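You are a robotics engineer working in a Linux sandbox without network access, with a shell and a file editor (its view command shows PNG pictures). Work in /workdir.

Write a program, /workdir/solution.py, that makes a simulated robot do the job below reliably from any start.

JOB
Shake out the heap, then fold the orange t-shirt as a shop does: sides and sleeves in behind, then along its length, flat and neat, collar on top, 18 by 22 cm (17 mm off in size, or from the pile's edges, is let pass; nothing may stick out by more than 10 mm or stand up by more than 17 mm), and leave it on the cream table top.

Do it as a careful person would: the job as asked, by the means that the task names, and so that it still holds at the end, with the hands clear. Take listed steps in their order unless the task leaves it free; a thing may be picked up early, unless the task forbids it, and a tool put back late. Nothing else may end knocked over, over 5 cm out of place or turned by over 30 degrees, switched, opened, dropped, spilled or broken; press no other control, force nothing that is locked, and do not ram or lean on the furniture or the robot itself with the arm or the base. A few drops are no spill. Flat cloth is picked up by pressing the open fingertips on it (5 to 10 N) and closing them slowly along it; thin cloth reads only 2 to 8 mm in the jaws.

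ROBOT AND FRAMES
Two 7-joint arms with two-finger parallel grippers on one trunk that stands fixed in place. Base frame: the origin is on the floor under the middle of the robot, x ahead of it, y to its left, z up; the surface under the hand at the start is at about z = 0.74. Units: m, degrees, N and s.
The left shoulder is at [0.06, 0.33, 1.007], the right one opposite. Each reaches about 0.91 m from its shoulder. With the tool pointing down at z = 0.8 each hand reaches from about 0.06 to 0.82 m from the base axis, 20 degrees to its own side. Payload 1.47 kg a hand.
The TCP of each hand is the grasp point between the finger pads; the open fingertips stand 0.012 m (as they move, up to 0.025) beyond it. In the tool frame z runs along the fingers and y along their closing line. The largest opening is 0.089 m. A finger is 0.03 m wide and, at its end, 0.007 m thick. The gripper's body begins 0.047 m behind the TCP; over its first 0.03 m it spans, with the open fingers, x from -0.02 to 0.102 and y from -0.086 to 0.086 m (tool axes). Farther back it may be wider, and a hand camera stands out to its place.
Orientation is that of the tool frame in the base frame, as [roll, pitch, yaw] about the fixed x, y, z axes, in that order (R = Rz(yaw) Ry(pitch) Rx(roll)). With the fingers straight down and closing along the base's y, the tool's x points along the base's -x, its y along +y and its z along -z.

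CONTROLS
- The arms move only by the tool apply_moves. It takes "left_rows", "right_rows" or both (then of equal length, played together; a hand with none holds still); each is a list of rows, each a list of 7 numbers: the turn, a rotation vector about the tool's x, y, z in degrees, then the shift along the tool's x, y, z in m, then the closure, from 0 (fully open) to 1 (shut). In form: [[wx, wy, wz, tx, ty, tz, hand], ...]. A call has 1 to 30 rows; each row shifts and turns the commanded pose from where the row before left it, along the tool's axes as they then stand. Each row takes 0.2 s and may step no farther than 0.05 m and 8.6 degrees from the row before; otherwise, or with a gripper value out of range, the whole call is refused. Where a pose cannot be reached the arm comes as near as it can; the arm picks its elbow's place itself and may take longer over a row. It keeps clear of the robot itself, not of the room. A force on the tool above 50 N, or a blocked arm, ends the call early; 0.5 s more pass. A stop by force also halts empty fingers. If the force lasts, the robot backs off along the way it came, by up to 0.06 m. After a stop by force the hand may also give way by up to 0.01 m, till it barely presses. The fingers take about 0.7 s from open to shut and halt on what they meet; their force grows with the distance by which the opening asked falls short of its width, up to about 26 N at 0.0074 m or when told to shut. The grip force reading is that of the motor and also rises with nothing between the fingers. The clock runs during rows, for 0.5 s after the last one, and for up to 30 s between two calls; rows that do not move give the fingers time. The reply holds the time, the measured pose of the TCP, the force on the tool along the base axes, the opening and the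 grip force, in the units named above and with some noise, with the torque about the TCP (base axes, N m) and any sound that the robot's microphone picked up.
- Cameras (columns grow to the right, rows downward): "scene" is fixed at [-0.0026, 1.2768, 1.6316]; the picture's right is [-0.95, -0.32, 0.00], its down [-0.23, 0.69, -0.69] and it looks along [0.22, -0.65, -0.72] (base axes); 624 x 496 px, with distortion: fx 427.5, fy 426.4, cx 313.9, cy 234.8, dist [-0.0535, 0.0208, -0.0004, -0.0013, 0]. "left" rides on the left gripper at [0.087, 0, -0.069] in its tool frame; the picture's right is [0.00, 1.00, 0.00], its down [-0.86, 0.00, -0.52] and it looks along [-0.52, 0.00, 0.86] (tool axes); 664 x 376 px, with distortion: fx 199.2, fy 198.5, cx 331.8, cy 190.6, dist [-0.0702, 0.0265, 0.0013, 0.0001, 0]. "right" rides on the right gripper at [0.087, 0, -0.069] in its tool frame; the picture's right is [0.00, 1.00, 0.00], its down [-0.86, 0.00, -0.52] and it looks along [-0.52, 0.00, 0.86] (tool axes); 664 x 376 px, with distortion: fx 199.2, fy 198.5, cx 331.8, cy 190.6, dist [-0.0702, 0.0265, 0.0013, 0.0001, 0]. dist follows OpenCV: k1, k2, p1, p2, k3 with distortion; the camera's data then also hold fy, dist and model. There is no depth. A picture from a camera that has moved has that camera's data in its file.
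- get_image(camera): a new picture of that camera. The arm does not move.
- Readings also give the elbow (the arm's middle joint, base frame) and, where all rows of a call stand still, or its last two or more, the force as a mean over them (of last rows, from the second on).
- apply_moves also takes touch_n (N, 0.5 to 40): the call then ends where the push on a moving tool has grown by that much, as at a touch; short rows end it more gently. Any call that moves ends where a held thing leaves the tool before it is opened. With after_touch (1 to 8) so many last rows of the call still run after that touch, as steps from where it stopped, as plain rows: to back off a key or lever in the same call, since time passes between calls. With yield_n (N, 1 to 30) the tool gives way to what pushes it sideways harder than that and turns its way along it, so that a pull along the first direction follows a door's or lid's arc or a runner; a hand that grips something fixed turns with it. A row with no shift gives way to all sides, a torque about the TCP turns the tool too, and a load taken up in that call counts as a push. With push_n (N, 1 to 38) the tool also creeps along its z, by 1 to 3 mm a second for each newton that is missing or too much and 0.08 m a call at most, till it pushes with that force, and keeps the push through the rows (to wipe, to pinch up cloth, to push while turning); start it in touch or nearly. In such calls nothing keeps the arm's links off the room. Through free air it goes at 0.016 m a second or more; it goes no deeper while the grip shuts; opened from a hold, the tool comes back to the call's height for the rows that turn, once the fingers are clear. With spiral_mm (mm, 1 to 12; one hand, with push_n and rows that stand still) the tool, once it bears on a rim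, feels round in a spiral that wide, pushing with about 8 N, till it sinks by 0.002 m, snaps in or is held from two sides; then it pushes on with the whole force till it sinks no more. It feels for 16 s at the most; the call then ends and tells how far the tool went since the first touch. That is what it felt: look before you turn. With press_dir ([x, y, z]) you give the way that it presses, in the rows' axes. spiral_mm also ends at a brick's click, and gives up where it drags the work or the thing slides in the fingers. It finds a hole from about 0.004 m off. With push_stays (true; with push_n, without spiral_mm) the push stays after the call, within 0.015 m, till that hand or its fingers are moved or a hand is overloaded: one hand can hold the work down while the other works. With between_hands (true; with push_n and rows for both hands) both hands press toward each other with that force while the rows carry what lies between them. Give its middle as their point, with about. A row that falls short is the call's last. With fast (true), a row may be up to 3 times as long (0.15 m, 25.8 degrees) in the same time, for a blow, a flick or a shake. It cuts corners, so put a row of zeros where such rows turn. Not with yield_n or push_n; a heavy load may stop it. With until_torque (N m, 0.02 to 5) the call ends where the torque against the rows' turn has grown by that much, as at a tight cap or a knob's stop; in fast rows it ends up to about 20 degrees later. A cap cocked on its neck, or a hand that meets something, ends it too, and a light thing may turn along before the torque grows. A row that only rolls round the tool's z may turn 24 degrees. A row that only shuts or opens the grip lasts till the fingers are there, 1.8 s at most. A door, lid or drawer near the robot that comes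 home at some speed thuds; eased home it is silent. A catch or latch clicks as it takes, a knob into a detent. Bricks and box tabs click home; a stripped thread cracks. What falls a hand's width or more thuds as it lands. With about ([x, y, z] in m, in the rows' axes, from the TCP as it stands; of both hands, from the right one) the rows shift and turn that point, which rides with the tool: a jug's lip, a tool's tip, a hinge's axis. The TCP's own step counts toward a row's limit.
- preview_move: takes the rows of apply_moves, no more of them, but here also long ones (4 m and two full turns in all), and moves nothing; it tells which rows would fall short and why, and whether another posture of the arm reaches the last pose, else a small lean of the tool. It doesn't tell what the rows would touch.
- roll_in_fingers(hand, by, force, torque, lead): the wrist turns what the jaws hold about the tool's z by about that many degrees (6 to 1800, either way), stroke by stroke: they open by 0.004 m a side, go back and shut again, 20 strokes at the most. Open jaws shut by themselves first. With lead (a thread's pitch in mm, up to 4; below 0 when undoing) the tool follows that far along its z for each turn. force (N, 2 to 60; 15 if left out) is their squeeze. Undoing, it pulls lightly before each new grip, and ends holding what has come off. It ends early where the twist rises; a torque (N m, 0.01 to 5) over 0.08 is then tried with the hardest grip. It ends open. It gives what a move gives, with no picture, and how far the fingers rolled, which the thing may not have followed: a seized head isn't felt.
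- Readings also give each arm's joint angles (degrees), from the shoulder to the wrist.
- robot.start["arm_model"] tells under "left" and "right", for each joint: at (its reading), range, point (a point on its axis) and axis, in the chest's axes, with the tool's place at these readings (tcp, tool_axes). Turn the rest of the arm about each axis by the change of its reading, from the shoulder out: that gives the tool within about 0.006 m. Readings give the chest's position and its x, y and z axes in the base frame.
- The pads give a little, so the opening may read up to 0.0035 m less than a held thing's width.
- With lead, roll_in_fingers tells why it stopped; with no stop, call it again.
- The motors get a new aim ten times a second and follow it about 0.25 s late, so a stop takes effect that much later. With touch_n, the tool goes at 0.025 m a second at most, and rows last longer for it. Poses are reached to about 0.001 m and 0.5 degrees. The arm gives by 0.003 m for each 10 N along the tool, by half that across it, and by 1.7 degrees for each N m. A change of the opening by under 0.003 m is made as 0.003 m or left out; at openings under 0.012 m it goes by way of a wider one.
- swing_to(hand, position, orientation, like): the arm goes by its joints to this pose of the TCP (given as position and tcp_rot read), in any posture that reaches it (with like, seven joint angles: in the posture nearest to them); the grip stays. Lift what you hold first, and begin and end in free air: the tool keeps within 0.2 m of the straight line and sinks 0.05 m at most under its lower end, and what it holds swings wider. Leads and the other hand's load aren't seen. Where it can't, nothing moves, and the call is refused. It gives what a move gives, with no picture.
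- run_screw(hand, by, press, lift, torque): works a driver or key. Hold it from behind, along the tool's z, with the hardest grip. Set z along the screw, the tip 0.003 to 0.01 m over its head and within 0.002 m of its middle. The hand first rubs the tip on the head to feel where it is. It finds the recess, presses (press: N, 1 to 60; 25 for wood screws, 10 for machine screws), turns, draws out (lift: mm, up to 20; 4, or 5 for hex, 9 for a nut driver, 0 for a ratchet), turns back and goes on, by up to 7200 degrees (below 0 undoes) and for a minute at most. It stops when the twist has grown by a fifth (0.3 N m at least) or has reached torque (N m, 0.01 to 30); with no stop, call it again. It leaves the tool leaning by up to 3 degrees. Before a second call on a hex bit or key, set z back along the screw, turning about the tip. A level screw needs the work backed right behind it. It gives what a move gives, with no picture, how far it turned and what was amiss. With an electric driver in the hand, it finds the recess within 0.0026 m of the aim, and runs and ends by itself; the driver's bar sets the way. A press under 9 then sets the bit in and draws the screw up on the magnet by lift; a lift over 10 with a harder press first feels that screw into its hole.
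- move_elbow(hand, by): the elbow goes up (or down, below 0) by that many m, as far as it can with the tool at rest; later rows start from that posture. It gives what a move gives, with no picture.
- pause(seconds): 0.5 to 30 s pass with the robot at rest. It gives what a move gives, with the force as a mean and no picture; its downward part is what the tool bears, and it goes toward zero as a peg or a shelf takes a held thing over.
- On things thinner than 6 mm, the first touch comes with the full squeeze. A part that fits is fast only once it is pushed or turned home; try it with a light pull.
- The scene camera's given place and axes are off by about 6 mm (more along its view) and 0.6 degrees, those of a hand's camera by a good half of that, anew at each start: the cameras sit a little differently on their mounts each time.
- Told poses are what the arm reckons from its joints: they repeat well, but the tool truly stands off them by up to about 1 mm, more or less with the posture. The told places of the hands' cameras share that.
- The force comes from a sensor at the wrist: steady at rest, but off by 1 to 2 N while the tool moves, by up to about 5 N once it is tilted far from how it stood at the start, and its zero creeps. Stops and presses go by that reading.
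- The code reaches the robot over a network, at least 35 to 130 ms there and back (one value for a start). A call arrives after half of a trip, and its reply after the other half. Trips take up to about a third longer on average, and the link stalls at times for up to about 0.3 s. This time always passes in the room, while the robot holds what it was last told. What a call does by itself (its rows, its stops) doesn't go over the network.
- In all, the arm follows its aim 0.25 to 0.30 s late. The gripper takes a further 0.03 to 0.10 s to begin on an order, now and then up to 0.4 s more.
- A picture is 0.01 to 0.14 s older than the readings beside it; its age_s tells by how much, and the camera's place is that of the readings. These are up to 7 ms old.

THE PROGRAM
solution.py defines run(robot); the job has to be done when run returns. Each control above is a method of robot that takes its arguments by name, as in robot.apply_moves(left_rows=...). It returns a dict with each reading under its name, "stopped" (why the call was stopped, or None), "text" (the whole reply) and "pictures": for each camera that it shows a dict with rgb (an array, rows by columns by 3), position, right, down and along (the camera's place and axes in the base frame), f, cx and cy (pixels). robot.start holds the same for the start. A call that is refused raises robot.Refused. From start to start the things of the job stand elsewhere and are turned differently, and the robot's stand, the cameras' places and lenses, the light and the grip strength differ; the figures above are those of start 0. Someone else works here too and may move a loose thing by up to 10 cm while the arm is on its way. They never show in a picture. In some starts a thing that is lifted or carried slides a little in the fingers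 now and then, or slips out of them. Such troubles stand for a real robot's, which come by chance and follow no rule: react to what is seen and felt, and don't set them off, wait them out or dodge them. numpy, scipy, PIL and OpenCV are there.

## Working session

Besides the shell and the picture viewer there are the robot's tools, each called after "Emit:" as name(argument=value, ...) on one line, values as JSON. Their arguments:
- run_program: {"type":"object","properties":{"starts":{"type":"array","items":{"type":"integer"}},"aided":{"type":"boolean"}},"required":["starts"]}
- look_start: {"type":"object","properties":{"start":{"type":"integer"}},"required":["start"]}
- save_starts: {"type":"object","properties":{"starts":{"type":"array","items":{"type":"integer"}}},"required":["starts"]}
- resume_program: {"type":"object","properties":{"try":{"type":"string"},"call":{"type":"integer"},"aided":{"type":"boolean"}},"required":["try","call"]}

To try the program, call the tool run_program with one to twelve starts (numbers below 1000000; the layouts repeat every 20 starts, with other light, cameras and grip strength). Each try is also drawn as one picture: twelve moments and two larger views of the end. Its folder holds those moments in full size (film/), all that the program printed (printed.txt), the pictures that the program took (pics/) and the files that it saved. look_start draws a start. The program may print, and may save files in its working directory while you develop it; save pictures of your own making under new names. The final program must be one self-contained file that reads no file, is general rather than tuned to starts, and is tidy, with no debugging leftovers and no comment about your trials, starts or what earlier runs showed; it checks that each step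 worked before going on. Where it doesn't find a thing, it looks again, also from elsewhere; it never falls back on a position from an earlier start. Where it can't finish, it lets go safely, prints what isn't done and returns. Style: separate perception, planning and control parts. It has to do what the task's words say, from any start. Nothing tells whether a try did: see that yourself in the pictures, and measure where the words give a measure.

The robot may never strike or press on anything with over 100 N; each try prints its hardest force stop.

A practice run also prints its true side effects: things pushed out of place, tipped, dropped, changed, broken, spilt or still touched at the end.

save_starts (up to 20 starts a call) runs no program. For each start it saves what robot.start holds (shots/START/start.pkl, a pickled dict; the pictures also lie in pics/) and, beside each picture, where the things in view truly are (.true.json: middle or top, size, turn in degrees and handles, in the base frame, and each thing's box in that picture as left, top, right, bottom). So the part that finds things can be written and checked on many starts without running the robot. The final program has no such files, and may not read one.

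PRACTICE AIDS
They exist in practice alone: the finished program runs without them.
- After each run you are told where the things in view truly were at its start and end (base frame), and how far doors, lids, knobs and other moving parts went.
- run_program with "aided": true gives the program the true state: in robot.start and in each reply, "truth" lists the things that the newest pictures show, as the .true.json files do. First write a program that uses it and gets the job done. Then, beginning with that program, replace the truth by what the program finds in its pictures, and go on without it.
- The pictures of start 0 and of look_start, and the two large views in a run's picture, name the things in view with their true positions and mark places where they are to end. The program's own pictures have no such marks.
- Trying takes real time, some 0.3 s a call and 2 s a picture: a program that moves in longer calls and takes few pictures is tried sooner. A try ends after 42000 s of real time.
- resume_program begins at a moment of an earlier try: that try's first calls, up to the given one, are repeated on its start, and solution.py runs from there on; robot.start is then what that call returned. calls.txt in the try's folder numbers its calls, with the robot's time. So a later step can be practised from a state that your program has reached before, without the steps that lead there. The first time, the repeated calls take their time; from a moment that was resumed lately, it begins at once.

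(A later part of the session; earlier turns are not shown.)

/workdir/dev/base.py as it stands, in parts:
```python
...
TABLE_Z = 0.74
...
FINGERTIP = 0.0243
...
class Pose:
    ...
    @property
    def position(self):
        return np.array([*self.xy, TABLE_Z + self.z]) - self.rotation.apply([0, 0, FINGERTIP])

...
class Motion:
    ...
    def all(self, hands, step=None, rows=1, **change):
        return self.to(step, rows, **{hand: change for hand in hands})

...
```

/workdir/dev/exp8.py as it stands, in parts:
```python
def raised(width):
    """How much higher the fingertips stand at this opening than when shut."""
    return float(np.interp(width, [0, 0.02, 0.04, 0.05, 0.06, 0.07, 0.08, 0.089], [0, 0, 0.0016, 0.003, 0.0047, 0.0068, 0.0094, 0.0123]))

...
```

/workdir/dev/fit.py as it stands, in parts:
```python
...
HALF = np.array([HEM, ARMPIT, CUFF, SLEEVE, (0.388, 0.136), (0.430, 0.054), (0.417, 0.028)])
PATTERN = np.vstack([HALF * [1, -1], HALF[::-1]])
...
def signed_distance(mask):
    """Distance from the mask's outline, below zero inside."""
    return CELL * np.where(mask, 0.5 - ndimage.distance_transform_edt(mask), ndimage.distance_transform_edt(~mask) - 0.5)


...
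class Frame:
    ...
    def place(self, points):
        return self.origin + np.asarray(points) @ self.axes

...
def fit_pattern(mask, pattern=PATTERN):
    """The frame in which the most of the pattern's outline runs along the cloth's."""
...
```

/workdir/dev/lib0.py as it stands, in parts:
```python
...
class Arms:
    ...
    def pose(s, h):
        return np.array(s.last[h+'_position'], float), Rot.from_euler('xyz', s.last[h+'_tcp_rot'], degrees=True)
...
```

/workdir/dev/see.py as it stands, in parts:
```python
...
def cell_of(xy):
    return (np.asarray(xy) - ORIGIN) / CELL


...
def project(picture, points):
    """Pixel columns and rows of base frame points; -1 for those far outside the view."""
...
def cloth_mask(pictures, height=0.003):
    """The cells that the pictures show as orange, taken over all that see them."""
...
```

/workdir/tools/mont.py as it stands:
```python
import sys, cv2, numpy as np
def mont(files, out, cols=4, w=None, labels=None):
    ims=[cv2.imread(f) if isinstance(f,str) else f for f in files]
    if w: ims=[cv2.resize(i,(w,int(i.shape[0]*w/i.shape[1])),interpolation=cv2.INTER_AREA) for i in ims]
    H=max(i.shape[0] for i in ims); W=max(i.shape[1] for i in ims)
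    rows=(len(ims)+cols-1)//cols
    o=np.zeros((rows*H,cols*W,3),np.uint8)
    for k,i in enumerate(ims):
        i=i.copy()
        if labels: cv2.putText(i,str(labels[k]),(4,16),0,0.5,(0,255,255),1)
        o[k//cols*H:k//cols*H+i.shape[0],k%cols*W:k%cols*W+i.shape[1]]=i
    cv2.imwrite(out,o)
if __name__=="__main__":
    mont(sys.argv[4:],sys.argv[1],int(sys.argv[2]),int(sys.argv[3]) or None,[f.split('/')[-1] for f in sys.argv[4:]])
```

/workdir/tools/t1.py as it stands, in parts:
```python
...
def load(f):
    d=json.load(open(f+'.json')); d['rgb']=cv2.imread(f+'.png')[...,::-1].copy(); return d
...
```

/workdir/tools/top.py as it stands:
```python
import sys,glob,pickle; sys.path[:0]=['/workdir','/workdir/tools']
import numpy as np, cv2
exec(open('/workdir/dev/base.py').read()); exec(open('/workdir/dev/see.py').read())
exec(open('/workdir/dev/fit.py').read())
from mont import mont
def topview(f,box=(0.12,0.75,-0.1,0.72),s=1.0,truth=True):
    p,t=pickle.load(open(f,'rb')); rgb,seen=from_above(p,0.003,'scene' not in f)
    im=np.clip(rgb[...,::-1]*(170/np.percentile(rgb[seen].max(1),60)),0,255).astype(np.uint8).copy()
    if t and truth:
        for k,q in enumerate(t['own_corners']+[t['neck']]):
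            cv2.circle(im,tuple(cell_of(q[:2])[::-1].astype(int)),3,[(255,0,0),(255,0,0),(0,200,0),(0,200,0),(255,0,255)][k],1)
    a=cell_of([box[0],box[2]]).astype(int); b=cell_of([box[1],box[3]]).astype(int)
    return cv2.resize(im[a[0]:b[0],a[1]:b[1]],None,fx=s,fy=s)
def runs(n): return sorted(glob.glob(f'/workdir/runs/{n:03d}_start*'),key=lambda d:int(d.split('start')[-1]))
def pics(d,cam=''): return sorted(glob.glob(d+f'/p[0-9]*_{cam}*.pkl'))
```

```bash
cd /workdir; python3 - <<'E'
s=open('dev/exp8.py').read()
a=s.index('    return float(np.interp'); b=s.index('\n',a)
s=s[:a]+'    return FINGERTIP + 0.030 - np.sqrt(0.055 ** 2 - (width / 2 - 0.009) ** 2)'+s[b:]
open('dev/exp8.py','w').write(s)
E
tools/build.sh dev/base.py dev/see.py dev/fit.py dev/act.py dev/spy.py dev/exp8.py
```

```text
built
```

Emit:
resume_program(try="018_start2", call=119, aided=true)

```text
start 2: the program ran to its end; ended at 188 s after 7 calls; force stops 0; side effects: none; picture: runs/019_start2/film.png
truly, at the start (base frame, m): cream table top top [0.597, 0.378, 0.74], turned 90.0 degrees; orange t-shirt middle [0.584, 0.379, 0.772], its own corners (two of the hem, then the upper outer ends) [[0.663, 0.384, 0.741], [0.591, 0.375, 0.741], [0.534, 0.477, 0.741], [0.639, 0.302, 0.741]], the middle of its top edge [0.5, 0.401, 0.745], 20% lying open; shallow tiffin tin middle [0.487, -0.322, 0.763], turned 90.0 degrees; shallow tiffin tin middle [0.632, -0.322, 0.763], turned 90.0 degrees; laundry tub middle [0.77, 0.052, 0.775], turned -69.0 degrees
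truly, at the end (base frame, m): cream table top top [0.597, 0.378, 0.74], turned 90.0 degrees; orange t-shirt middle [0.344, 0.003, 0.753], its own corners (two of the hem, then the upper outer ends) [[0.354, -0.094, 0.753], [0.302, -0.078, 0.746], [0.391, -0.027, 0.759], [0.321, 0.001, 0.745]], the middle of its top edge [0.315, -0.104, 0.75], 26% lying open; shallow tiffin tin middle [0.487, -0.322, 0.763], turned 90.0 degrees; shallow tiffin tin middle [0.487, -0.462, 0.763], turned 90.0 degrees
```

Emit:
resume_program(try="018_start2", call=119, aided=true)

```text
start 2: the program ran to its end; ended at 191 s after 11 calls; force stops 0; side effects: none; picture: runs/020_start2/film.png
truly, at the start (base frame, m): cream table top top [0.597, 0.378, 0.74], turned 90.0 degrees; orange t-shirt middle [0.584, 0.379, 0.772], its own corners (two of the hem, then the upper outer ends) [[0.663, 0.384, 0.741], [0.591, 0.375, 0.741], [0.534, 0.477, 0.741], [0.639, 0.302, 0.741]], the middle of its top edge [0.5, 0.401, 0.745], 20% lying open; shallow tiffin tin middle [0.487, -0.322, 0.763], turned 90.0 degrees; shallow tiffin tin middle [0.632, -0.322, 0.763], turned 90.0 degrees; laundry tub middle [0.77, 0.052, 0.775], turned -69.0 degrees
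truly, at the end (base frame, m): cream table top top [0.597, 0.378, 0.74], turned 90.0 degrees; orange t-shirt middle [0.342, 0.0, 0.753], its own corners (two of the hem, then the upper outer ends) [[0.356, -0.097, 0.751], [0.303, -0.082, 0.746], [0.392, -0.028, 0.757], [0.319, -0.002, 0.745]], the middle of its top edge [0.319, -0.107, 0.742], 27% lying open; shallow tiffin tin middle [0.487, -0.322, 0.763], turned 90.0 degrees; shallow tiffin tin middle [0.487, -0.462, 0.763], turned 90.0 degrees
```

```bash
cd /workdir; cat > tools/fin.py <<'E'
exec(open('/workdir/tools/top.py').read())
ims=[]
for n in sys.argv[1:]:
  for d in runs(int(n)):
    f=pics(d,'left')[-1]; p,t=pickle.load(open(f,'rb')); im=p['rgb'][...,::-1].copy()
    u,v=project(p,np.array([t['centre']])); u,v=int(u[0]),int(v[0])
    ims.append(cv2.resize(im[max(v-105,0):v+105,u-100:u+100],None,fx=3,fy=3,interpolation=cv2.INTER_CUBIC)); print(d,t)
mont(ims,'/workdir/tmp/b.png',min(len(ims),3))
E
cut -c1-200 runs/019_start2/log.txt runs/020_start2/log.txt; python3 tools/fin.py 19 20
```

```text
0 1798542194.18415
1 apply 12r 70/3.2 t184.4 l[0.231, -0.097, 0.872] F[-0.1, -0.2, -0.1] w30.0 r[0.372, -0.139, 0.873] F[-0.1, -0.3, 0.5] w30.0 
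2 pic left [[0.354, -0.094, 0.753], [0.302, -0.078, 0.746], [0.391, -0.027, 0.759], [0.321, 0.001, 0.745]] [0.315, -0.104, 0.75] 0.783 0.26
3 pic right [[0.354, -0.094, 0.753], [0.302, -0.078, 0.746], [0.391, -0.027, 0.759], [0.321, 0.001, 0.745]] [0.315, -0.104, 0.75] 0.783 0.26
4 apply 2r 5/1.2 t185.6 r[0.301, -0.25, 1.064] F[-0.1, -0.9, 0.4] w88.4 
5 apply 6r 5/1.8 t187.4 l[0.339, -0.046, 0.954] F[0.4, -0.3, 0.0] w88.4 
6 pic left [[0.354, -0.094, 0.753], [0.302, -0.078, 0.746], [0.391, -0.027, 0.759], [0.321, 0.001, 0.745]] [0.315, -0.104, 0.75] 0.783 0.26
7 pic scene [[0.354, -0.094, 0.753], [0.302, -0.078, 0.746], [0.391, -0.027, 0.759], [0.321, 0.001, 0.745]] [0.315, -0.104, 0.75] 0.783 0.26
1 1798542344.3523803
1 apply 10r 58/2.6 t183.8 l[0.258, -0.002, 0.782] F[0.1, -0.2, -0.3] w0.0 r[0.399, -0.045, 0.782] F[-0.1, 0.2, 0.4] w0.0 
2 pic left [[0.355, -0.094, 0.754], [0.302, -0.077, 0.746], [0.392, -0.027, 0.754], [0.321, 0.002, 0.745]] [0.322, -0.054, 0.769] 0.797 0.25
3 apply 8r 49/2.3 t186.1 l[0.246, -0.044, 0.772] F[0.0, 0.0, -0.1] w83.5 r[0.387, -0.086, 0.771] F[0.1, -0.1, 0.5] w83.5 
4 pic left [[0.356, -0.097, 0.751], [0.303, -0.082, 0.746], [0.392, -0.029, 0.755], [0.319, -0.002, 0.745]] [0.319, -0.107, 0.742] 0.773 0.27
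5 apply 2r 22/1.2 t187.3 l[0.246, -0.043, 0.862] F[-0.2, -0.8, -0.2] w83.5 r[0.387, -0.086, 0.862] F[0.0, 0.0, 0.3] w83.5 
6 pic left [[0.356, -0.097, 0.751], [0.303, -0.082, 0.746], [0.392, -0.028, 0.757], [0.319, -0.002, 0.745]] [0.319, -0.107, 0.742] 0.775 0.27
7 pic right [[0.356, -0.097, 0.751], [0.303, -0.082, 0.746], [0.392, -0.028, 0.757], [0.319, -0.002, 0.745]] [0.319, -0.107, 0.742] 0.775 0.27
8 apply 3r 4/1.6 t188.9 r[0.301, -0.25, 1.064] F[0.2, 0.1, -0.5] w86.5 
9 apply 6r 4/1.8 t190.7 l[0.338, -0.046, 0.954] F[0.4, 0.0, 0.1] w86.5 
10 pic left [[0.356, -0.097, 0.751], [0.303, -0.082, 0.746], [0.392, -0.028, 0.757], [0.319, -0.002, 0.745]] [0.319, -0.107, 0.742] 0.775 0.27
11 pic scene [[0.356, -0.097, 0.751], [0.303, -0.082, 0.746], [0.392, -0.028, 0.757], [0.319, -0.002, 0.745]] [0.319, -0.107, 0.742] 0.775 0.27
/workdir/runs/019_start2 {'name': 'orange t-shirt', 'centre': [0.344, 0.003, 0.753], 'corners': [[0.24, -0.087, 0.753], [0.402, -0.116, 0.742], [0.453, 0.075, 0.755], [0.274, 0.11, 0.749]], 'top_z': 0.783, 'own_corners': [[0.354, -0.094, 0.753], [0.302, -0.078, 0.746], [0.391, -0.027, 0.759], [0.321, 0.001, 0.745]], 'lies_open': 0.26, 'neck': [0.315, -0.104, 0.75]}
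/workdir/runs/020_start2 {'name': 'orange t-shirt', 'centre': [0.342, 0.0, 0.753], 'corners': [[0.241, -0.093, 0.754], [0.406, -0.116, 0.742], [0.448, 0.078, 0.755], [0.268, 0.105, 0.75]], 'top_z': 0.775, 'own_corners': [[0.356, -0.097, 0.751], [0.303, -0.082, 0.746], [0.392, -0.028, 0.757], [0.319, -0.002, 0.745]], 'lies_open': 0.27, 'neck': [0.319, -0.107, 0.742]}
```

View /workdir/tmp/b.png

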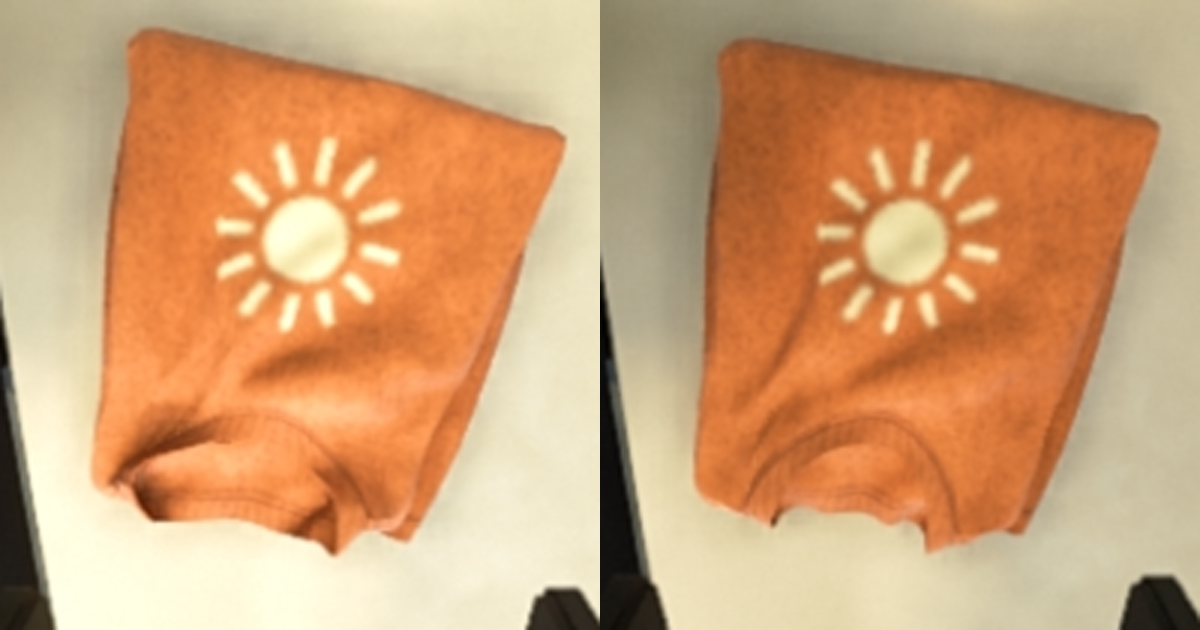

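```bash
cd /workdir; python3 - <<'E'
exec(open('tools/top.py').read())
ims=[];lab=[]
for d in runs(6):
    ps=pics(d,'left')
    for f in ps[2:]:
        p,t=pickle.load(open(f,'rb'))
        im=topview(f,(0.12,0.80,-0.1,0.72),0.78)
        m=cloth_mask([p]); fr,sc=fit_pattern(m)
        poly=(cell_of(fr.place(PATTERN))-cell_of([0.12,-0.1]))[:,::-1]*0.78
        cv2.polylines(im,[poly.astype(np.int32)],True,(255,255,0),1)
        ims.append(im); lab.append(d.split('start')[-1]+' '+f.split('/')[-1][:4]+f' {sc:.2f} {t["lies_open"]}')
mont(ims,'tmp/a.png',5,None,lab)
E
```

```text
(no output)
```

View /workdir/tmp/a.png

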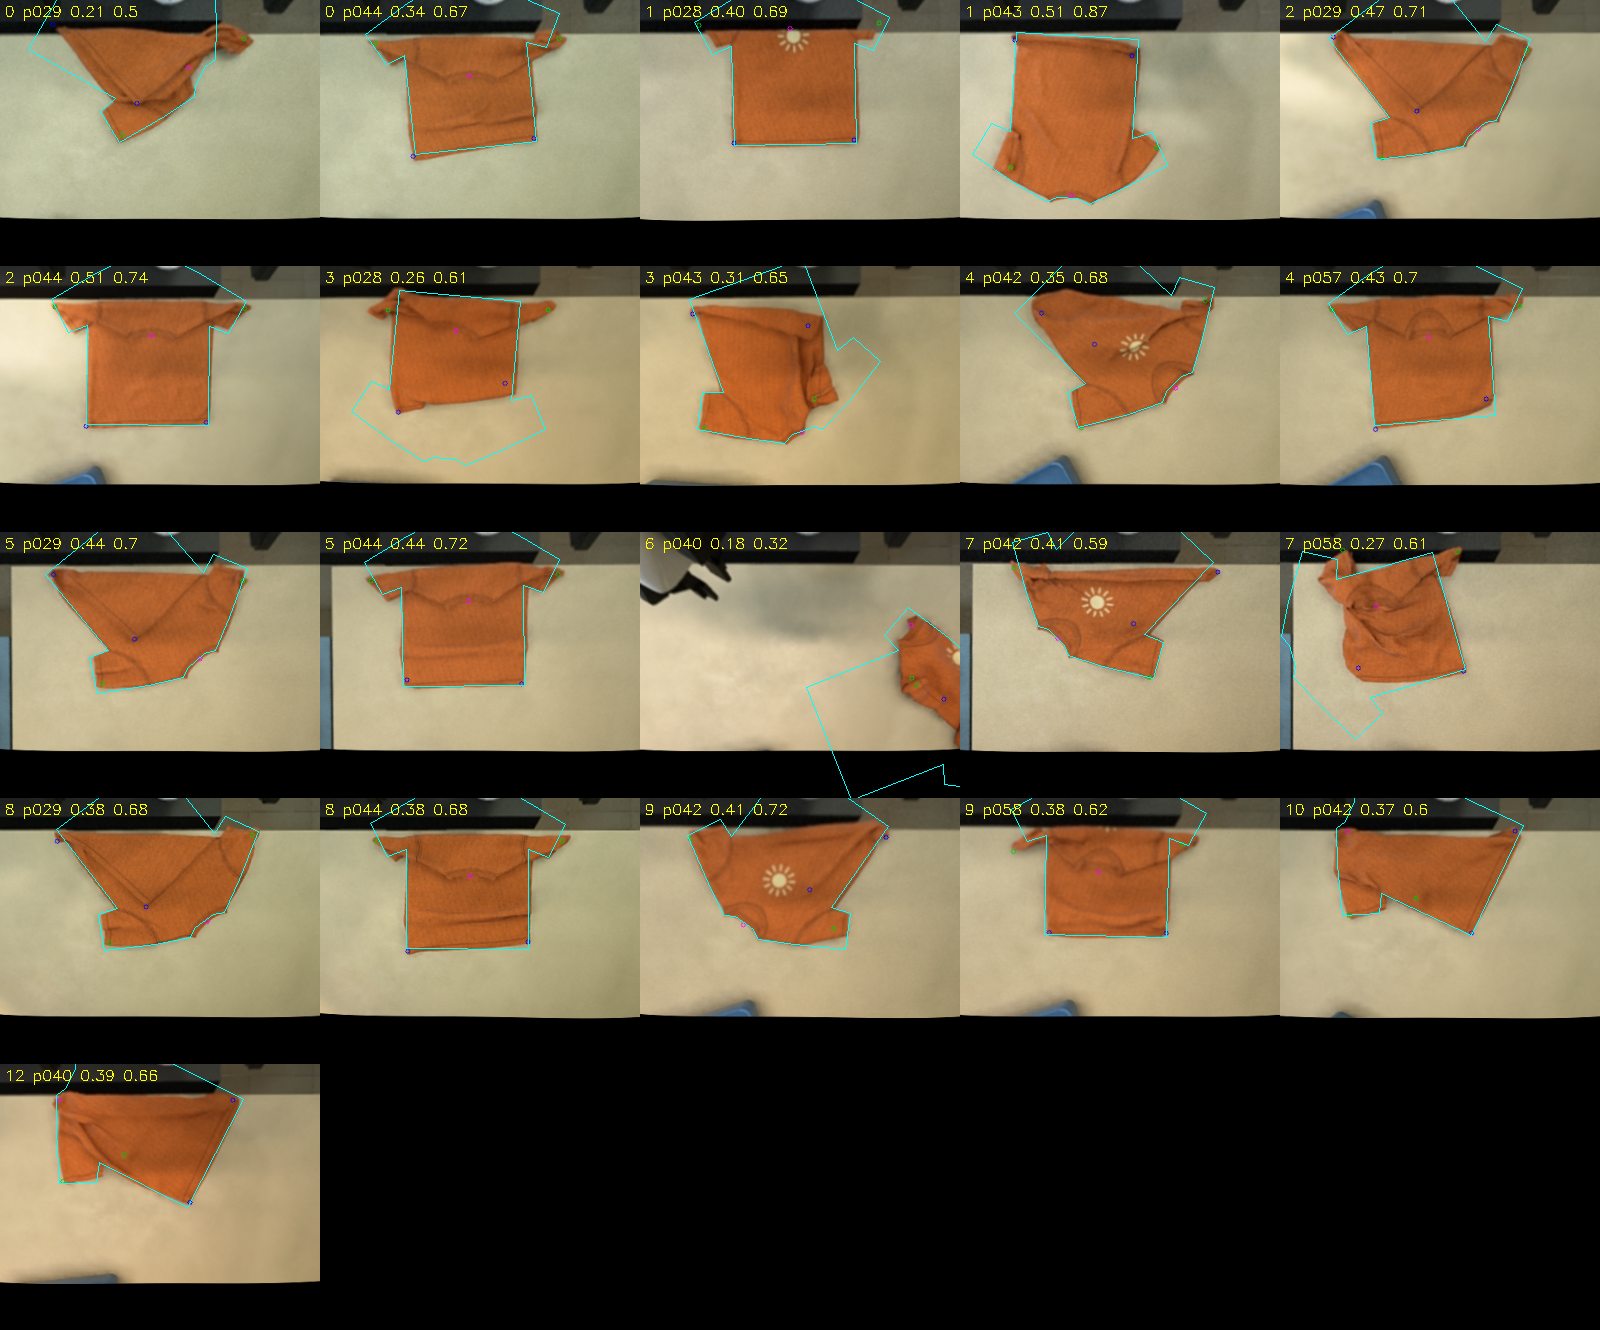

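```bash
cd /workdir; cat > tools/stereo.py <<'E'
exec(open('/workdir/tools/top.py').read())
def relief(pictures, centre, half=0.16, step=0.001, levels=np.arange(-0.006,0.062,0.001), win=5):
    ax=np.arange(-half,half,step); G=np.stack(np.meshgrid(centre[0]+ax,centre[1]+ax,indexing='ij'),-1)
    greys=[np.log(np.asarray(p['rgb'],np.float32)[...,:2].mean(2)+8) for p in pictures]
    cost=[]
    for h in levels:
        P=np.dstack([G,np.full(G.shape[:2],TABLE_Z+h)]); vs=[]
        for p,g in zip(pictures,greys):
            u,v=project(p,P); im=cv2.remap(g,u,v,cv2.INTER_CUBIC)
            im=cv2.GaussianBlur(im,(0,0),0.8)-cv2.GaussianBlur(im,(0,0),3)
            vs.append(im/np.sqrt(cv2.GaussianBlur(im*im,(0,0),2)+1e-5))
        vs=np.array(vs); n=len(vs)
        cost.append(cv2.GaussianBlur((vs.sum(0)**2-(vs**2).sum(0))/(n*(n-1)),(0,0),win))
    cost=np.array(cost); return levels[cost.argmax(0)],cost.max(0),G
def show(H,C,p,G,s=1.6):
    u,v=project(p,np.dstack([G,TABLE_Z+np.where(C>0.2,H,0)])); rgb=cv2.remap(p['rgb'],u,v,cv2.INTER_LINEAR)[...,::-1]
    col=cv2.applyColorMap(np.clip(H/0.05*255,0,255).astype(np.uint8),cv2.COLORMAP_JET); col[C<0.2]=0
    return cv2.resize(np.hstack([rgb,col]),None,fx=s,fy=s)
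if __name__=='__main__':
    L=[pickle.load(open(f,'rb')) for f in sys.argv[1:]]; ps=[l[0] for l in L]
    H,C,G=relief(ps,L[0][1]['centre']); cv2.imwrite('/workdir/tmp/a.png',show(H,C,ps[0],G)); print(np.percentile(H[C>0.3],[5,25,50,75,95,99]),L[0][1]['top_z'])
E
python3 tools/stereo.py runs/020_start2/p006_left.pkl runs/020_start2/p007_right.pkl runs/020_start2/p010_left.pkl; cp tmp/a.png tmp/a1.png;  python3 tools/stereo.py runs/018_start2/p043_left.pkl runs/018_start2/p045_left.pkl; python3 tools/mont.py tmp/b.png 1 0 tmp/a1.png tmp/a.png
python3 - <<'E'
import json,glob
for k in range(20):
    t=json.load(open(f'/workdir/shots/{k}/pics/000_scene.true.json'))['things']
    print(k,[(x['name'][:7],x.get('top',x.get('centre')),x.get('yaw')) for x in t if 'tin' not in x['name']])
E
```

```text
[-0.003  0.005  0.017  0.024  0.034  0.044] 0.775
[-0.006  0.006  0.013  0.022  0.061  0.061] 0.788
0 [('cream t', [0.597, 0.428, 0.74], 90.0), ('orange ', [0.59, 0.447, 0.772], None)]
1 [('cream t', [0.597, 0.328, 0.74], 90.0), ('orange ', [0.59, 0.347, 0.772], None)]
2 [('cream t', [0.597, 0.378, 0.74], 90.0), ('orange ', [0.584, 0.379, 0.772], None), ('laundry', [0.77, 0.052, 0.775], -69.0)]
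3 [('cream t', [0.597, 0.428, 0.74], 90.0), ('orange ', [0.59, 0.447, 0.772], None), ('laundry', [0.774, 0.056, 0.775], -95.0)]
4 [('cream t', [0.597, 0.478, 0.74], 90.0), ('orange ', [0.59, 0.497, 0.772], None), ('laundry', [0.758, 0.093, 0.775], -62.0)]
5 [('cream t', [0.597, 0.528, 0.74], 90.0), ('orange ', [0.584, 0.529, 0.772], None)]
6 [('cream t', [0.597, 0.428, 0.74], 90.0), ('orange ', [0.59, 0.447, 0.772], None), ('laundry', [0.806, 0.121, 0.775], -78.0)]
7 [('cream t', [0.597, 0.528, 0.74], 90.0), ('orange ', [0.59, 0.547, 0.772], None), ('laundry', [0.806, 0.137, 0.775], -83.0)]
8 [('cream t', [0.597, 0.428, 0.74], 90.0), ('orange ', [0.584, 0.429, 0.772], None)]
9 [('cream t', [0.597, 0.428, 0.74], 90.0), ('orange ', [0.584, 0.429, 0.772], None), ('laundry', [0.777, 0.083, 0.775], -72.0)]
10 [('cream t', [0.597, 0.428, 0.74], 90.0), ('orange ', [0.584, 0.429, 0.772], None)]
11 [('cream t', [0.597, 0.428, 0.74], 90.0), ('orange ', [0.59, 0.447, 0.772], None), ('laundry', [0.777, 0.064, 0.775], -90.0)]
12 [('cream t', [0.597, 0.428, 0.74], 90.0), ('orange ', [0.584, 0.429, 0.772], None), ('laundry', [0.777, 0.066, 0.775], -84.0)]
13 [('cream t', [0.597, 0.378, 0.74], 90.0), ('orange ', [0.59, 0.397, 0.772], None), ('laundry', [0.753, -0.017, 0.775], -103.0)]
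14 [('cream t', [0.597, 0.428, 0.74], 90.0), ('orange ', [0.584, 0.429, 0.772], None), ('laundry', [0.853, 0.056, 0.775], -79.0)]
15 [('cream t', [0.597, 0.428, 0.74], 90.0), ('orange ', [0.59, 0.447, 0.772], None), ('laundry', [0.786, 0.097, 0.775], -73.0)]
16 [('cream t', [0.597, 0.428, 0.74], 90.0), ('orange ', [0.584, 0.429, 0.772], None)]
17 [('cream t', [0.597, 0.478, 0.74], 90.0), ('orange ', [0.584, 0.479, 0.772], None)]
18 [('cream t', [0.597, 0.378, 0.74], 90.0), ('orange ', [0.59, 0.397, 0.772], None)]
19 [('cream t', [0.597, 0.428, 0.74], 90.0), ('orange ', [0.584, 0.429, 0.772], None), ('laundry', [0.78, 0.113, 0.775], -98.0)]
```

View /workdir/tmp/b.png

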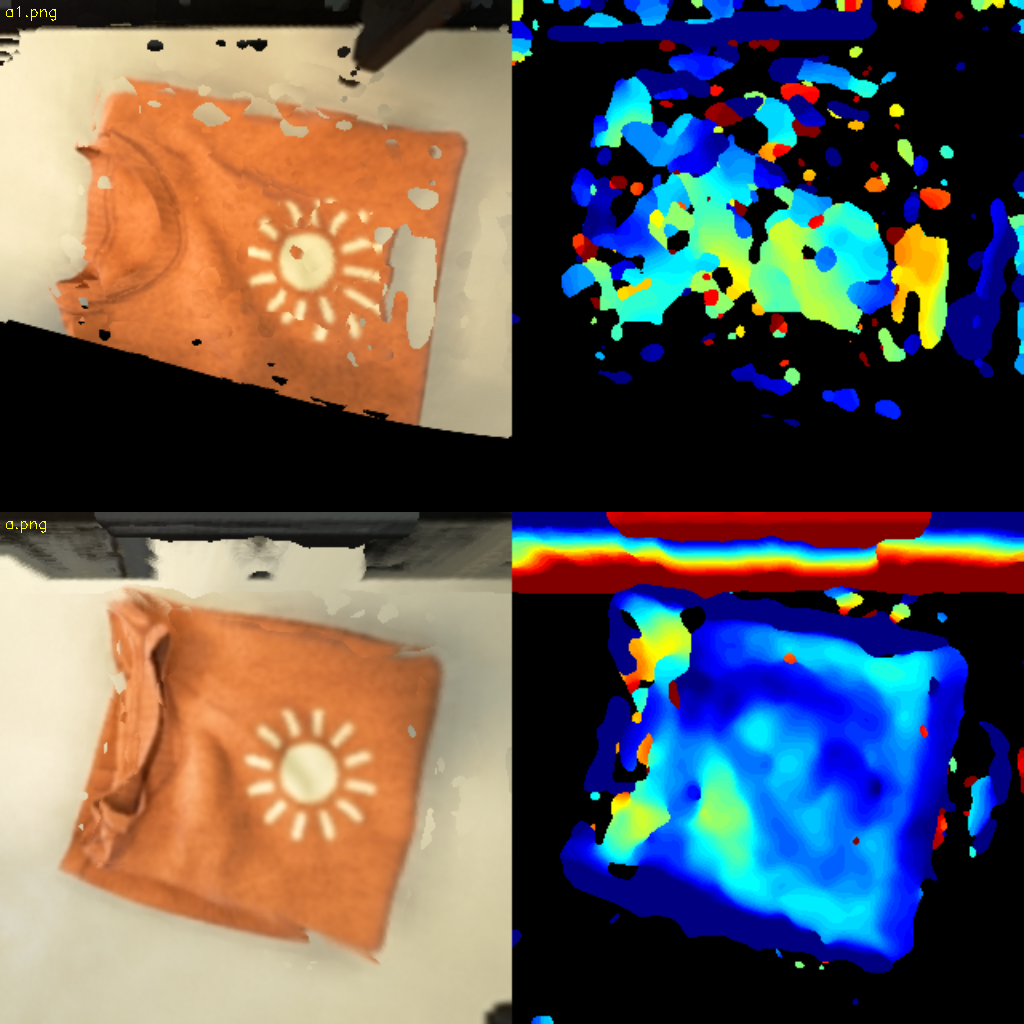

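```bash
mkdir -p /workdir/src; cd /workdir/src; cat > 1_geometry.py <<'E'
"""Shakes out a heaped t-shirt, lays it flat on its face and folds it as a shop does.

The parts, in order: geometry, perception, planning, control, and the job that joins them.
Lengths are in metres, angles in degrees, heights above the table top.
"""
from dataclasses import dataclass, replace

import cv2
import numpy as np
from scipy import ndimage, optimize
from scipy.spatial.transform import Rotation

# ---------------------------------------------------------------------------------------------
# Geometry
# ---------------------------------------------------------------------------------------------

HANDS = ("left", "right")
BASE = {"left": np.array([0.06, 0.33, 1.007]), "right": np.array([0.06, -0.33, 1.007])}
TABLE_Z = 0.74
OPEN = 0.089
FINGERTIP = 0.0243

# Points on the flat shirt's outline, as (along from the hem, across from the middle line).
HEM, ARMPIT, CUFF, SLEEVE, SHOULDER, NECK, NAPE = HALF = np.array(
    [(0.0, 0.156), (0.255, 0.157), (0.237, 0.206), (0.320, 0.250), (0.388, 0.136), (0.430, 0.054), (0.417, 0.028)])
PILE_LENGTH, PILE_WIDTH = 0.22, 0.18
FOLDED_HALF = np.array([(0.0, PILE_WIDTH / 2), (0.412, PILE_WIDTH / 2), NECK, NAPE])

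# The outline after no, one, two and three folds.
SHAPES = [np.vstack([far * [1, -1], near[::-1]]) for far, near in
          ((HALF, HALF), (HALF, FOLDED_HALF), (FOLDED_HALF, FOLDED_HALF))]
SHAPES.append(np.array([(0, -1), (1, -1), (1, 1), (0, 1)]) * [PILE_LENGTH, PILE_WIDTH / 2])
PATTERN = SHAPES[0]


class Mishap(Exception):
    """A step did not go as planned."""


def unit(degrees):
    return np.array([np.cos(np.radians(degrees)), np.sin(np.radians(degrees))])


def heading(v):
    return float(np.degrees(np.arctan2(v[1], v[0])))


def length(v):
    return float(np.linalg.norm(v))


def direction(v):
    return np.asarray(v, float) / max(length(v), 1e-9)


def nearest_turn(angle, to, period=360):
    """The angle, changed by whole periods so that it comes nearest to another."""
    return to + (angle - to + period / 2) % period - period / 2


def resampled(points, spacing, closed=True):
    points = np.vstack([points, points[:1]]) if closed else np.asarray(points)
    run = np.r_[0, np.cumsum(np.linalg.norm(np.diff(points, axis=0), axis=1))]
    marks = np.linspace(0, run[-1], max(int(run[-1] / spacing), 8), endpoint=not closed)
    return np.column_stack([np.interp(marks, run, points[:, k]) for k in (0, 1)])


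@dataclass(frozen=True)
class Frame:
    """Where the shirt lies: the middle of its hem, and the heading from there to the collar."""
    origin: np.ndarray
    angle: float

    @property
    def axes(self):
        return np.array([unit(self.angle), unit(self.angle + 90)])

    def place(self, points):
        return self.origin + np.asarray(points) @ self.axes

    def local(self, points):
        return (np.asarray(points) - self.origin) @ self.axes.T


@dataclass(frozen=True)
class Pose:
    """A hand's aim: the place and height of its shut fingertips, the heading of its camera's side, the way
    in which the fingers point off the vertical (a level vector as long as the angle), and its opening."""
    xy: np.ndarray
    z: float
    facing: float
    lean: np.ndarray
    width: float

    @property
    def rotation(self):
        tilt = Rotation.from_rotvec([self.lean[1], -self.lean[0], 0], degrees=True)
        return tilt * Rotation.from_euler("xz", [180, self.facing], degrees=True)

    @property
    def position(self):
        return np.array([*self.xy, TABLE_Z + self.z]) - self.rotation.apply([0, 0, FINGERTIP])

    def toward(self, other, t):
        return Pose(*(np.add(np.multiply(a, 1 - t), np.multiply(b, t))
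                      for a, b in zip(vars(self).values(), vars(other).values())))


def fingertip_rise(width):
    """How much higher the fingertips stand at this opening than when shut."""
    return FINGERTIP + 0.030 - np.sqrt(0.055 ** 2 - (width / 2 - 0.009) ** 2)


def bearing(hand, xy):
    return heading(np.asarray(xy) - BASE[hand][:2])


def radius(hand, xy):
    return length(np.asarray(xy) - BASE[hand][:2])


def in_reach(hand, pose):
    along = pose.rotation.apply([0, 0, 1])
    wrist = pose.position - 0.247 * along - BASE[hand]
    return np.hypot(wrist @ along, length(np.cross(wrist, along)) - 0.076) < 0.628


def leaned_to_reach(hand, pose):
    outward = unit(bearing(hand, pose.xy))
    leaned = (replace(pose, lean=pose.lean + extra * outward) for extra in range(0, 90, 3))
    return next((trial for trial in leaned if in_reach(hand, trial)), pose)


E
cat > 2_perception.py <<'E'
# ---------------------------------------------------------------------------------------------
# Perception
# ---------------------------------------------------------------------------------------------

CELL = 0.002
CORNER = np.array([0.14, -0.3])
CELLS = (420, 720)
GRID = CORNER + CELL * np.moveaxis(np.indices(CELLS), 0, -1)


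def sample(field, xy):
    return ndimage.map_coordinates(field, np.moveaxis((np.asarray(xy) - CORNER) / CELL, -1, 0),
                                   order=1, mode="nearest")


def project(picture, xy, height):
    """Pixel columns and rows of points at a height over the table; -1 for those far outside the view."""
    axes = np.array([picture[k] for k in ("right", "down", "along")], np.float32)
    points = np.dstack([xy, np.full(xy.shape[:2], TABLE_Z + height)]) - picture["position"]
    x, y, depth = np.moveaxis(points.astype(np.float32) @ axes.T, -1, 0)
    x, y = (np.clip(c / np.maximum(depth, 1e-3), -3, 3) for c in (x, y))
    k1, k2, p1, p2, k3 = picture.get("dist", np.zeros(5))
    r2 = x * x + y * y
    radial = 1 + r2 * (k1 + r2 * (k2 + r2 * k3))
    u = picture["cx"] + picture["f"] * (x * radial + 2 * p1 * x * y + p2 * (r2 + 2 * x * x))
    v = picture["cy"] + picture.get("fy", picture["f"]) * (y * radial + p1 * (r2 + 2 * y * y) + 2 * p2 * x * y)
    ahead = (depth > 0.02) & (r2 < 6)
    return np.where(ahead, u, -1).astype(np.float32), np.where(ahead, v, -1).astype(np.float32)


def from_above(picture, height):
    """The picture laid onto the grid, and which cells its camera sees past the fingers."""
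    rgb = np.asarray(picture["rgb"], np.float32)
    u, v = project(picture, GRID, height)
    seen = (u > 1) & (v > 1) & (u < rgb.shape[1] - 2) & (v < rgb.shape[0] - 2)
    if "opening" in picture:
        side, low = np.abs(u - picture["cx"]) / picture["f"], (v - picture["cy"]) / picture["f"]
        between, beside = 4.2 * picture["opening"] - 0.09, 5.3 * picture["opening"] + 0.25
        seen &= (low < 0.08) | ((side < between) & (low < 0.55)) | ((side > beside) & (low < 0.36))
    return cv2.remap(rgb, u, v, cv2.INTER_LINEAR), seen


def largest(mask):
    labels, count = ndimage.label(mask)
    return labels == 1 + np.argmax(np.bincount(labels.ravel())[1:]) if count else mask


def signed_distance(mask):
    """Distance from the mask's outline, below zero inside."""
    if not mask.any():
        return np.ones(CELLS)
    return CELL * np.where(mask, 0.5 - ndimage.distance_transform_edt(mask),
                           ndimage.distance_transform_edt(~mask) - 0.5)


class View:
    """What some pictures show of the table, as maps on the grid."""

    def __init__(self, pictures, height=0.003):
        orange, foreign, votes = np.zeros((3, *CELLS))
        for picture in pictures:
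            rgb, seen = from_above(picture, height)
            red, green, blue = np.moveaxis(rgb, -1, 0)
            light = np.percentile(red[seen], 75) if seen.any() else 1.0
            is_orange = (red - green > 0.17 * (red + green + 10)) & (red > 0.3 * light)
            is_foreign = ~is_orange & ((red < 0.45 * light) | (blue > 1.25 * red))
            weight = np.minimum(ndimage.distance_transform_edt(seen), 10)
            orange += weight * ndimage.gaussian_filter(1.0 * is_orange, 1.5)
            foreign += weight * is_foreign
            votes += weight
        self.pictures, self.seen = pictures, votes > 0
        self.orange = ndimage.binary_opening(orange > votes / 2)
        self.cloth = ndimage.binary_fill_holes(largest(self.orange))
        self.area = self.cloth.sum() * CELL ** 2
        self.distance = signed_distance(self.cloth)
        self.clearance = signed_distance(ndimage.binary_opening((foreign > votes / 2) & ~self.cloth, iterations=2))

    @property
    def found(self):
        return self.area > 0.008

    @property
    def whole(self):
        return self.found and self.seen[ndimage.binary_dilation(self.cloth, iterations=2)].all()

    @property
    def centre(self):
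        return GRID[self.cloth].mean(0)

    @property
    def outline(self):
        contours = cv2.findContours(self.cloth.astype(np.uint8), cv2.RETR_EXTERNAL, cv2.CHAIN_APPROX_NONE)[0]
        return CORNER + CELL * max(contours, key=len)[:, 0, ::-1]

    @property
    def shows_print(self):
        """Whether the pale print on the shirt's front is in sight."""
        return (self.cloth & ~self.orange).sum() * CELL ** 2 > 0.0003

    def tips(self, reach=0.05):
        """Points where the outline sticks out, the most slender first, each with the way into the cloth."""
        rim, cells = self.outline, GRID[self.cloth][::3]
        near = np.linalg.norm(rim[:, None] - cells, axis=2) < reach
        cover = ndimage.gaussian_filter1d(near.sum(1) * 3 * CELL ** 2 / (np.pi * reach ** 2), 2, mode="wrap")
        peaks = np.flatnonzero((cover == ndimage.minimum_filter1d(cover, 25, mode="wrap")) & (cover < 0.47))
        return [(rim[k], direction(cells[near[k]].mean(0) - rim[k])) for k in peaks[np.argsort(cover[peaks])]]

    def corner(self, near, outward, reach=0.04):
        """The point of the cloth around a place that lies farthest in a direction."""
        rim = self.outline
        gaps = np.linalg.norm(rim - near, axis=1)
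        rim = rim[gaps <= max(reach, gaps.min())]
        return rim[np.argmax(rim @ outward)]

    def edge(self, near, outward, reach=0.04):
        """Where a line through a place leaves the cloth."""
        line = near + np.outer(np.arange(-reach, reach, 0.0005), outward)
        inside = np.flatnonzero(sample(self.distance, line) < 0)
        return line[inside[-1]] if len(inside) else np.asarray(near)

    def miss(self, frame, points):
        """How far a line through these points of the shirt keeps from the cloth's outline, at the worst."""
        return float(np.abs(sample(self.distance, frame.place(resampled(points, 0.005, closed=False)))).max())

    def excess(self, frame, shape):
        """How far the cloth's outline keeps from a shape's, at the worst."""
        model = frame.place(resampled(shape, 0.003))
        return float(np.linalg.norm(self.outline[::2, None] - model, axis=2).min(1).max())

    def agrees_with(self, other, around, reach=0.04):
        """Whether both views show the cloth alike around a place."""
        disc = (np.linalg.norm(GRID - around, axis=2) < reach) & self.seen & other.seen
        return (self.orange != other.orange)[disc].sum() * CELL ** 2 < 0.2 * np.pi * reach ** 2


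def refit(view, points, frame):
    """The frame near a given one that puts these points of the shirt on the cloth's outline."""
    fit = optimize.least_squares(lambda p: sample(view.distance, Frame(p[:2], np.degrees(p[2])).place(points)),
                                 [*frame.origin, np.radians(frame.angle)], loss="arctan", f_scale=0.008, max_nfev=30).x
    return Frame(fit[:2], float(np.degrees(fit[2])))


def fit_shape(view, shape, near_angle=None):
    """The frame in which the most of a shape's outline runs along the cloth's, and the share that does."""
    points = resampled(shape, 0.01)
    model, rim = points @ [1, 1j], resampled(view.outline, 0.01) @ [1, 1j]

    def chord(z, span):
        return np.exp(1j * np.angle(np.roll(z, -span) - np.roll(z, span)))

    def misses(turn, shift, offset=0):
        z = np.multiply.outer(turn, model + offset) + np.asarray(shift)[..., None]
        return sample(view.distance, np.stack([z.real, z.imag], -1))

    def share(turn, shift, slack):
        miss = misses(turn, shift)
        cloth_inside = np.clip((miss - misses(turn, shift, 0.008j * chord(model, 1))) / 0.008, 0, 1)
        return (cloth_inside * np.exp(-(miss / slack) ** 2) - 0.5 * np.clip(-miss / 0.03 - 0.3, 0, 1)).mean(-1)

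    turns = chord(rim, 4)[:, None] / chord(model, 4)[::3]
    turns, shifts = turns.ravel(), (rim[:, None] - turns * model[::3]).ravel()
    shares = share(turns, shifts, 0.012)
    if near_angle is not None:
        shares[np.cos(np.angle(turns) - np.radians(near_angle)) < 0.8] = -1
    frames = [refit(view, points, Frame(np.array([shifts[k].real, shifts[k].imag]), np.angle(turns[k], deg=True)))
              for k in np.argsort(-shares)[:20]]
    shares = [share(unit(f.angle) @ [1, 1j], f.origin @ [1, 1j], 0.008) for f in frames]
    return frames[int(np.argmax(shares))], float(max(shares))


E
cd /workdir; cat > tools/lab.py <<'E'
import sys,glob,pickle,json,os; sys.path[:0]=['/workdir','/workdir/tools']
import numpy as np, cv2
for f in sorted(glob.glob('/workdir/src/[123]_*.py')): exec(open(f).read())
from mont import mont
def load(f,opening=0.089):
    p,t=pickle.load(open(f,'rb'))
    if 'scene' not in f: p.setdefault('opening',opening)
    return p,t
def runs(n): return sorted(glob.glob(f'/workdir/runs/{n:03d}_start*'),key=lambda d:int(d.split('start')[-1]))
def pics(d,cam=''): return sorted(glob.glob(d+f'/p[0-9]*_{cam}*.pkl'))
BOX=(0.14,0.82,-0.15,0.72)
def px(xy,box=BOX,s=1.0): return ((np.asarray(xy)-[box[0],box[2]])/CELL*s)[...,::-1].round().astype(np.int32)
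def draw(view,box=BOX,s=1.0,t=None,shapes=(),grips=(),foreign=False,height=0.003):
    acc=np.zeros((*CELLS,3)); W=np.zeros(CELLS)
    for p in view.pictures:
        rgb,seen=from_above(p,height); w=np.minimum(ndimage.distance_transform_edt(seen),10)*(1e-3 if W.any() else 1)
        acc+=w[...,None]*rgb[...,::-1]*(170/np.percentile(rgb[seen].max(1),60)); W+=w
    im=np.clip(acc/np.maximum(W,1e-9)[...,None],0,255).astype(np.uint8)
    if foreign: im[view.clearance<0]=(im[view.clearance<0]*0.5+[60,0,60]).astype(np.uint8)
    a=((np.array([box[0],box[2]])-CORNER)/CELL).round().astype(int); b=((np.array([box[1],box[3]])-CORNER)/CELL).round().astype(int)
    im=cv2.resize(im[a[0]:b[0],a[1]:b[1]],None,fx=s,fy=s,interpolation=cv2.INTER_AREA if s<1 else cv2.INTER_CUBIC).copy()
    if t:
        for k,q in enumerate(t['own_corners']+[t['neck']]):
            cv2.circle(im,tuple(px(q[:2],box,s).tolist()),3,[(255,0,0),(255,0,0),(0,200,0),(0,200,0),(255,0,255)][k],1)
    for sh in shapes: cv2.polylines(im,[px(sh,box,s)],True,(255,255,0),1)
    for g in grips: cv2.line(im,tuple(px(g.edge,box,s).tolist()),tuple(px(g.point,box,s).tolist()),(0,0,0),2)
    return im
E
python3 - <<'E'
exec(open('/workdir/tools/lab.py').read())
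import time
ims=[];lab=[]
for d in runs(6):
    ps=pics(d,'left')
    for fs in (ps[:2],ps[-1:]):
        t0=time.time(); v=View([load(f)[0] for f in fs]); t1=time.time(); fr,sc=fit_shape(v,PATTERN)
        ims.append(draw(v,s=0.7,foreign=True,shapes=[v.outline])); lab.append(f"{d.split('start')[-1]} {sc:.2f} A{v.area:.3f} P{int(v.shows_print)} W{int(v.whole)} {t1-t0:.1f} {time.time()-t1:.1f}")
mont(ims,'tmp/a.png',6,None,lab)
E
```

```text
(no output)
```

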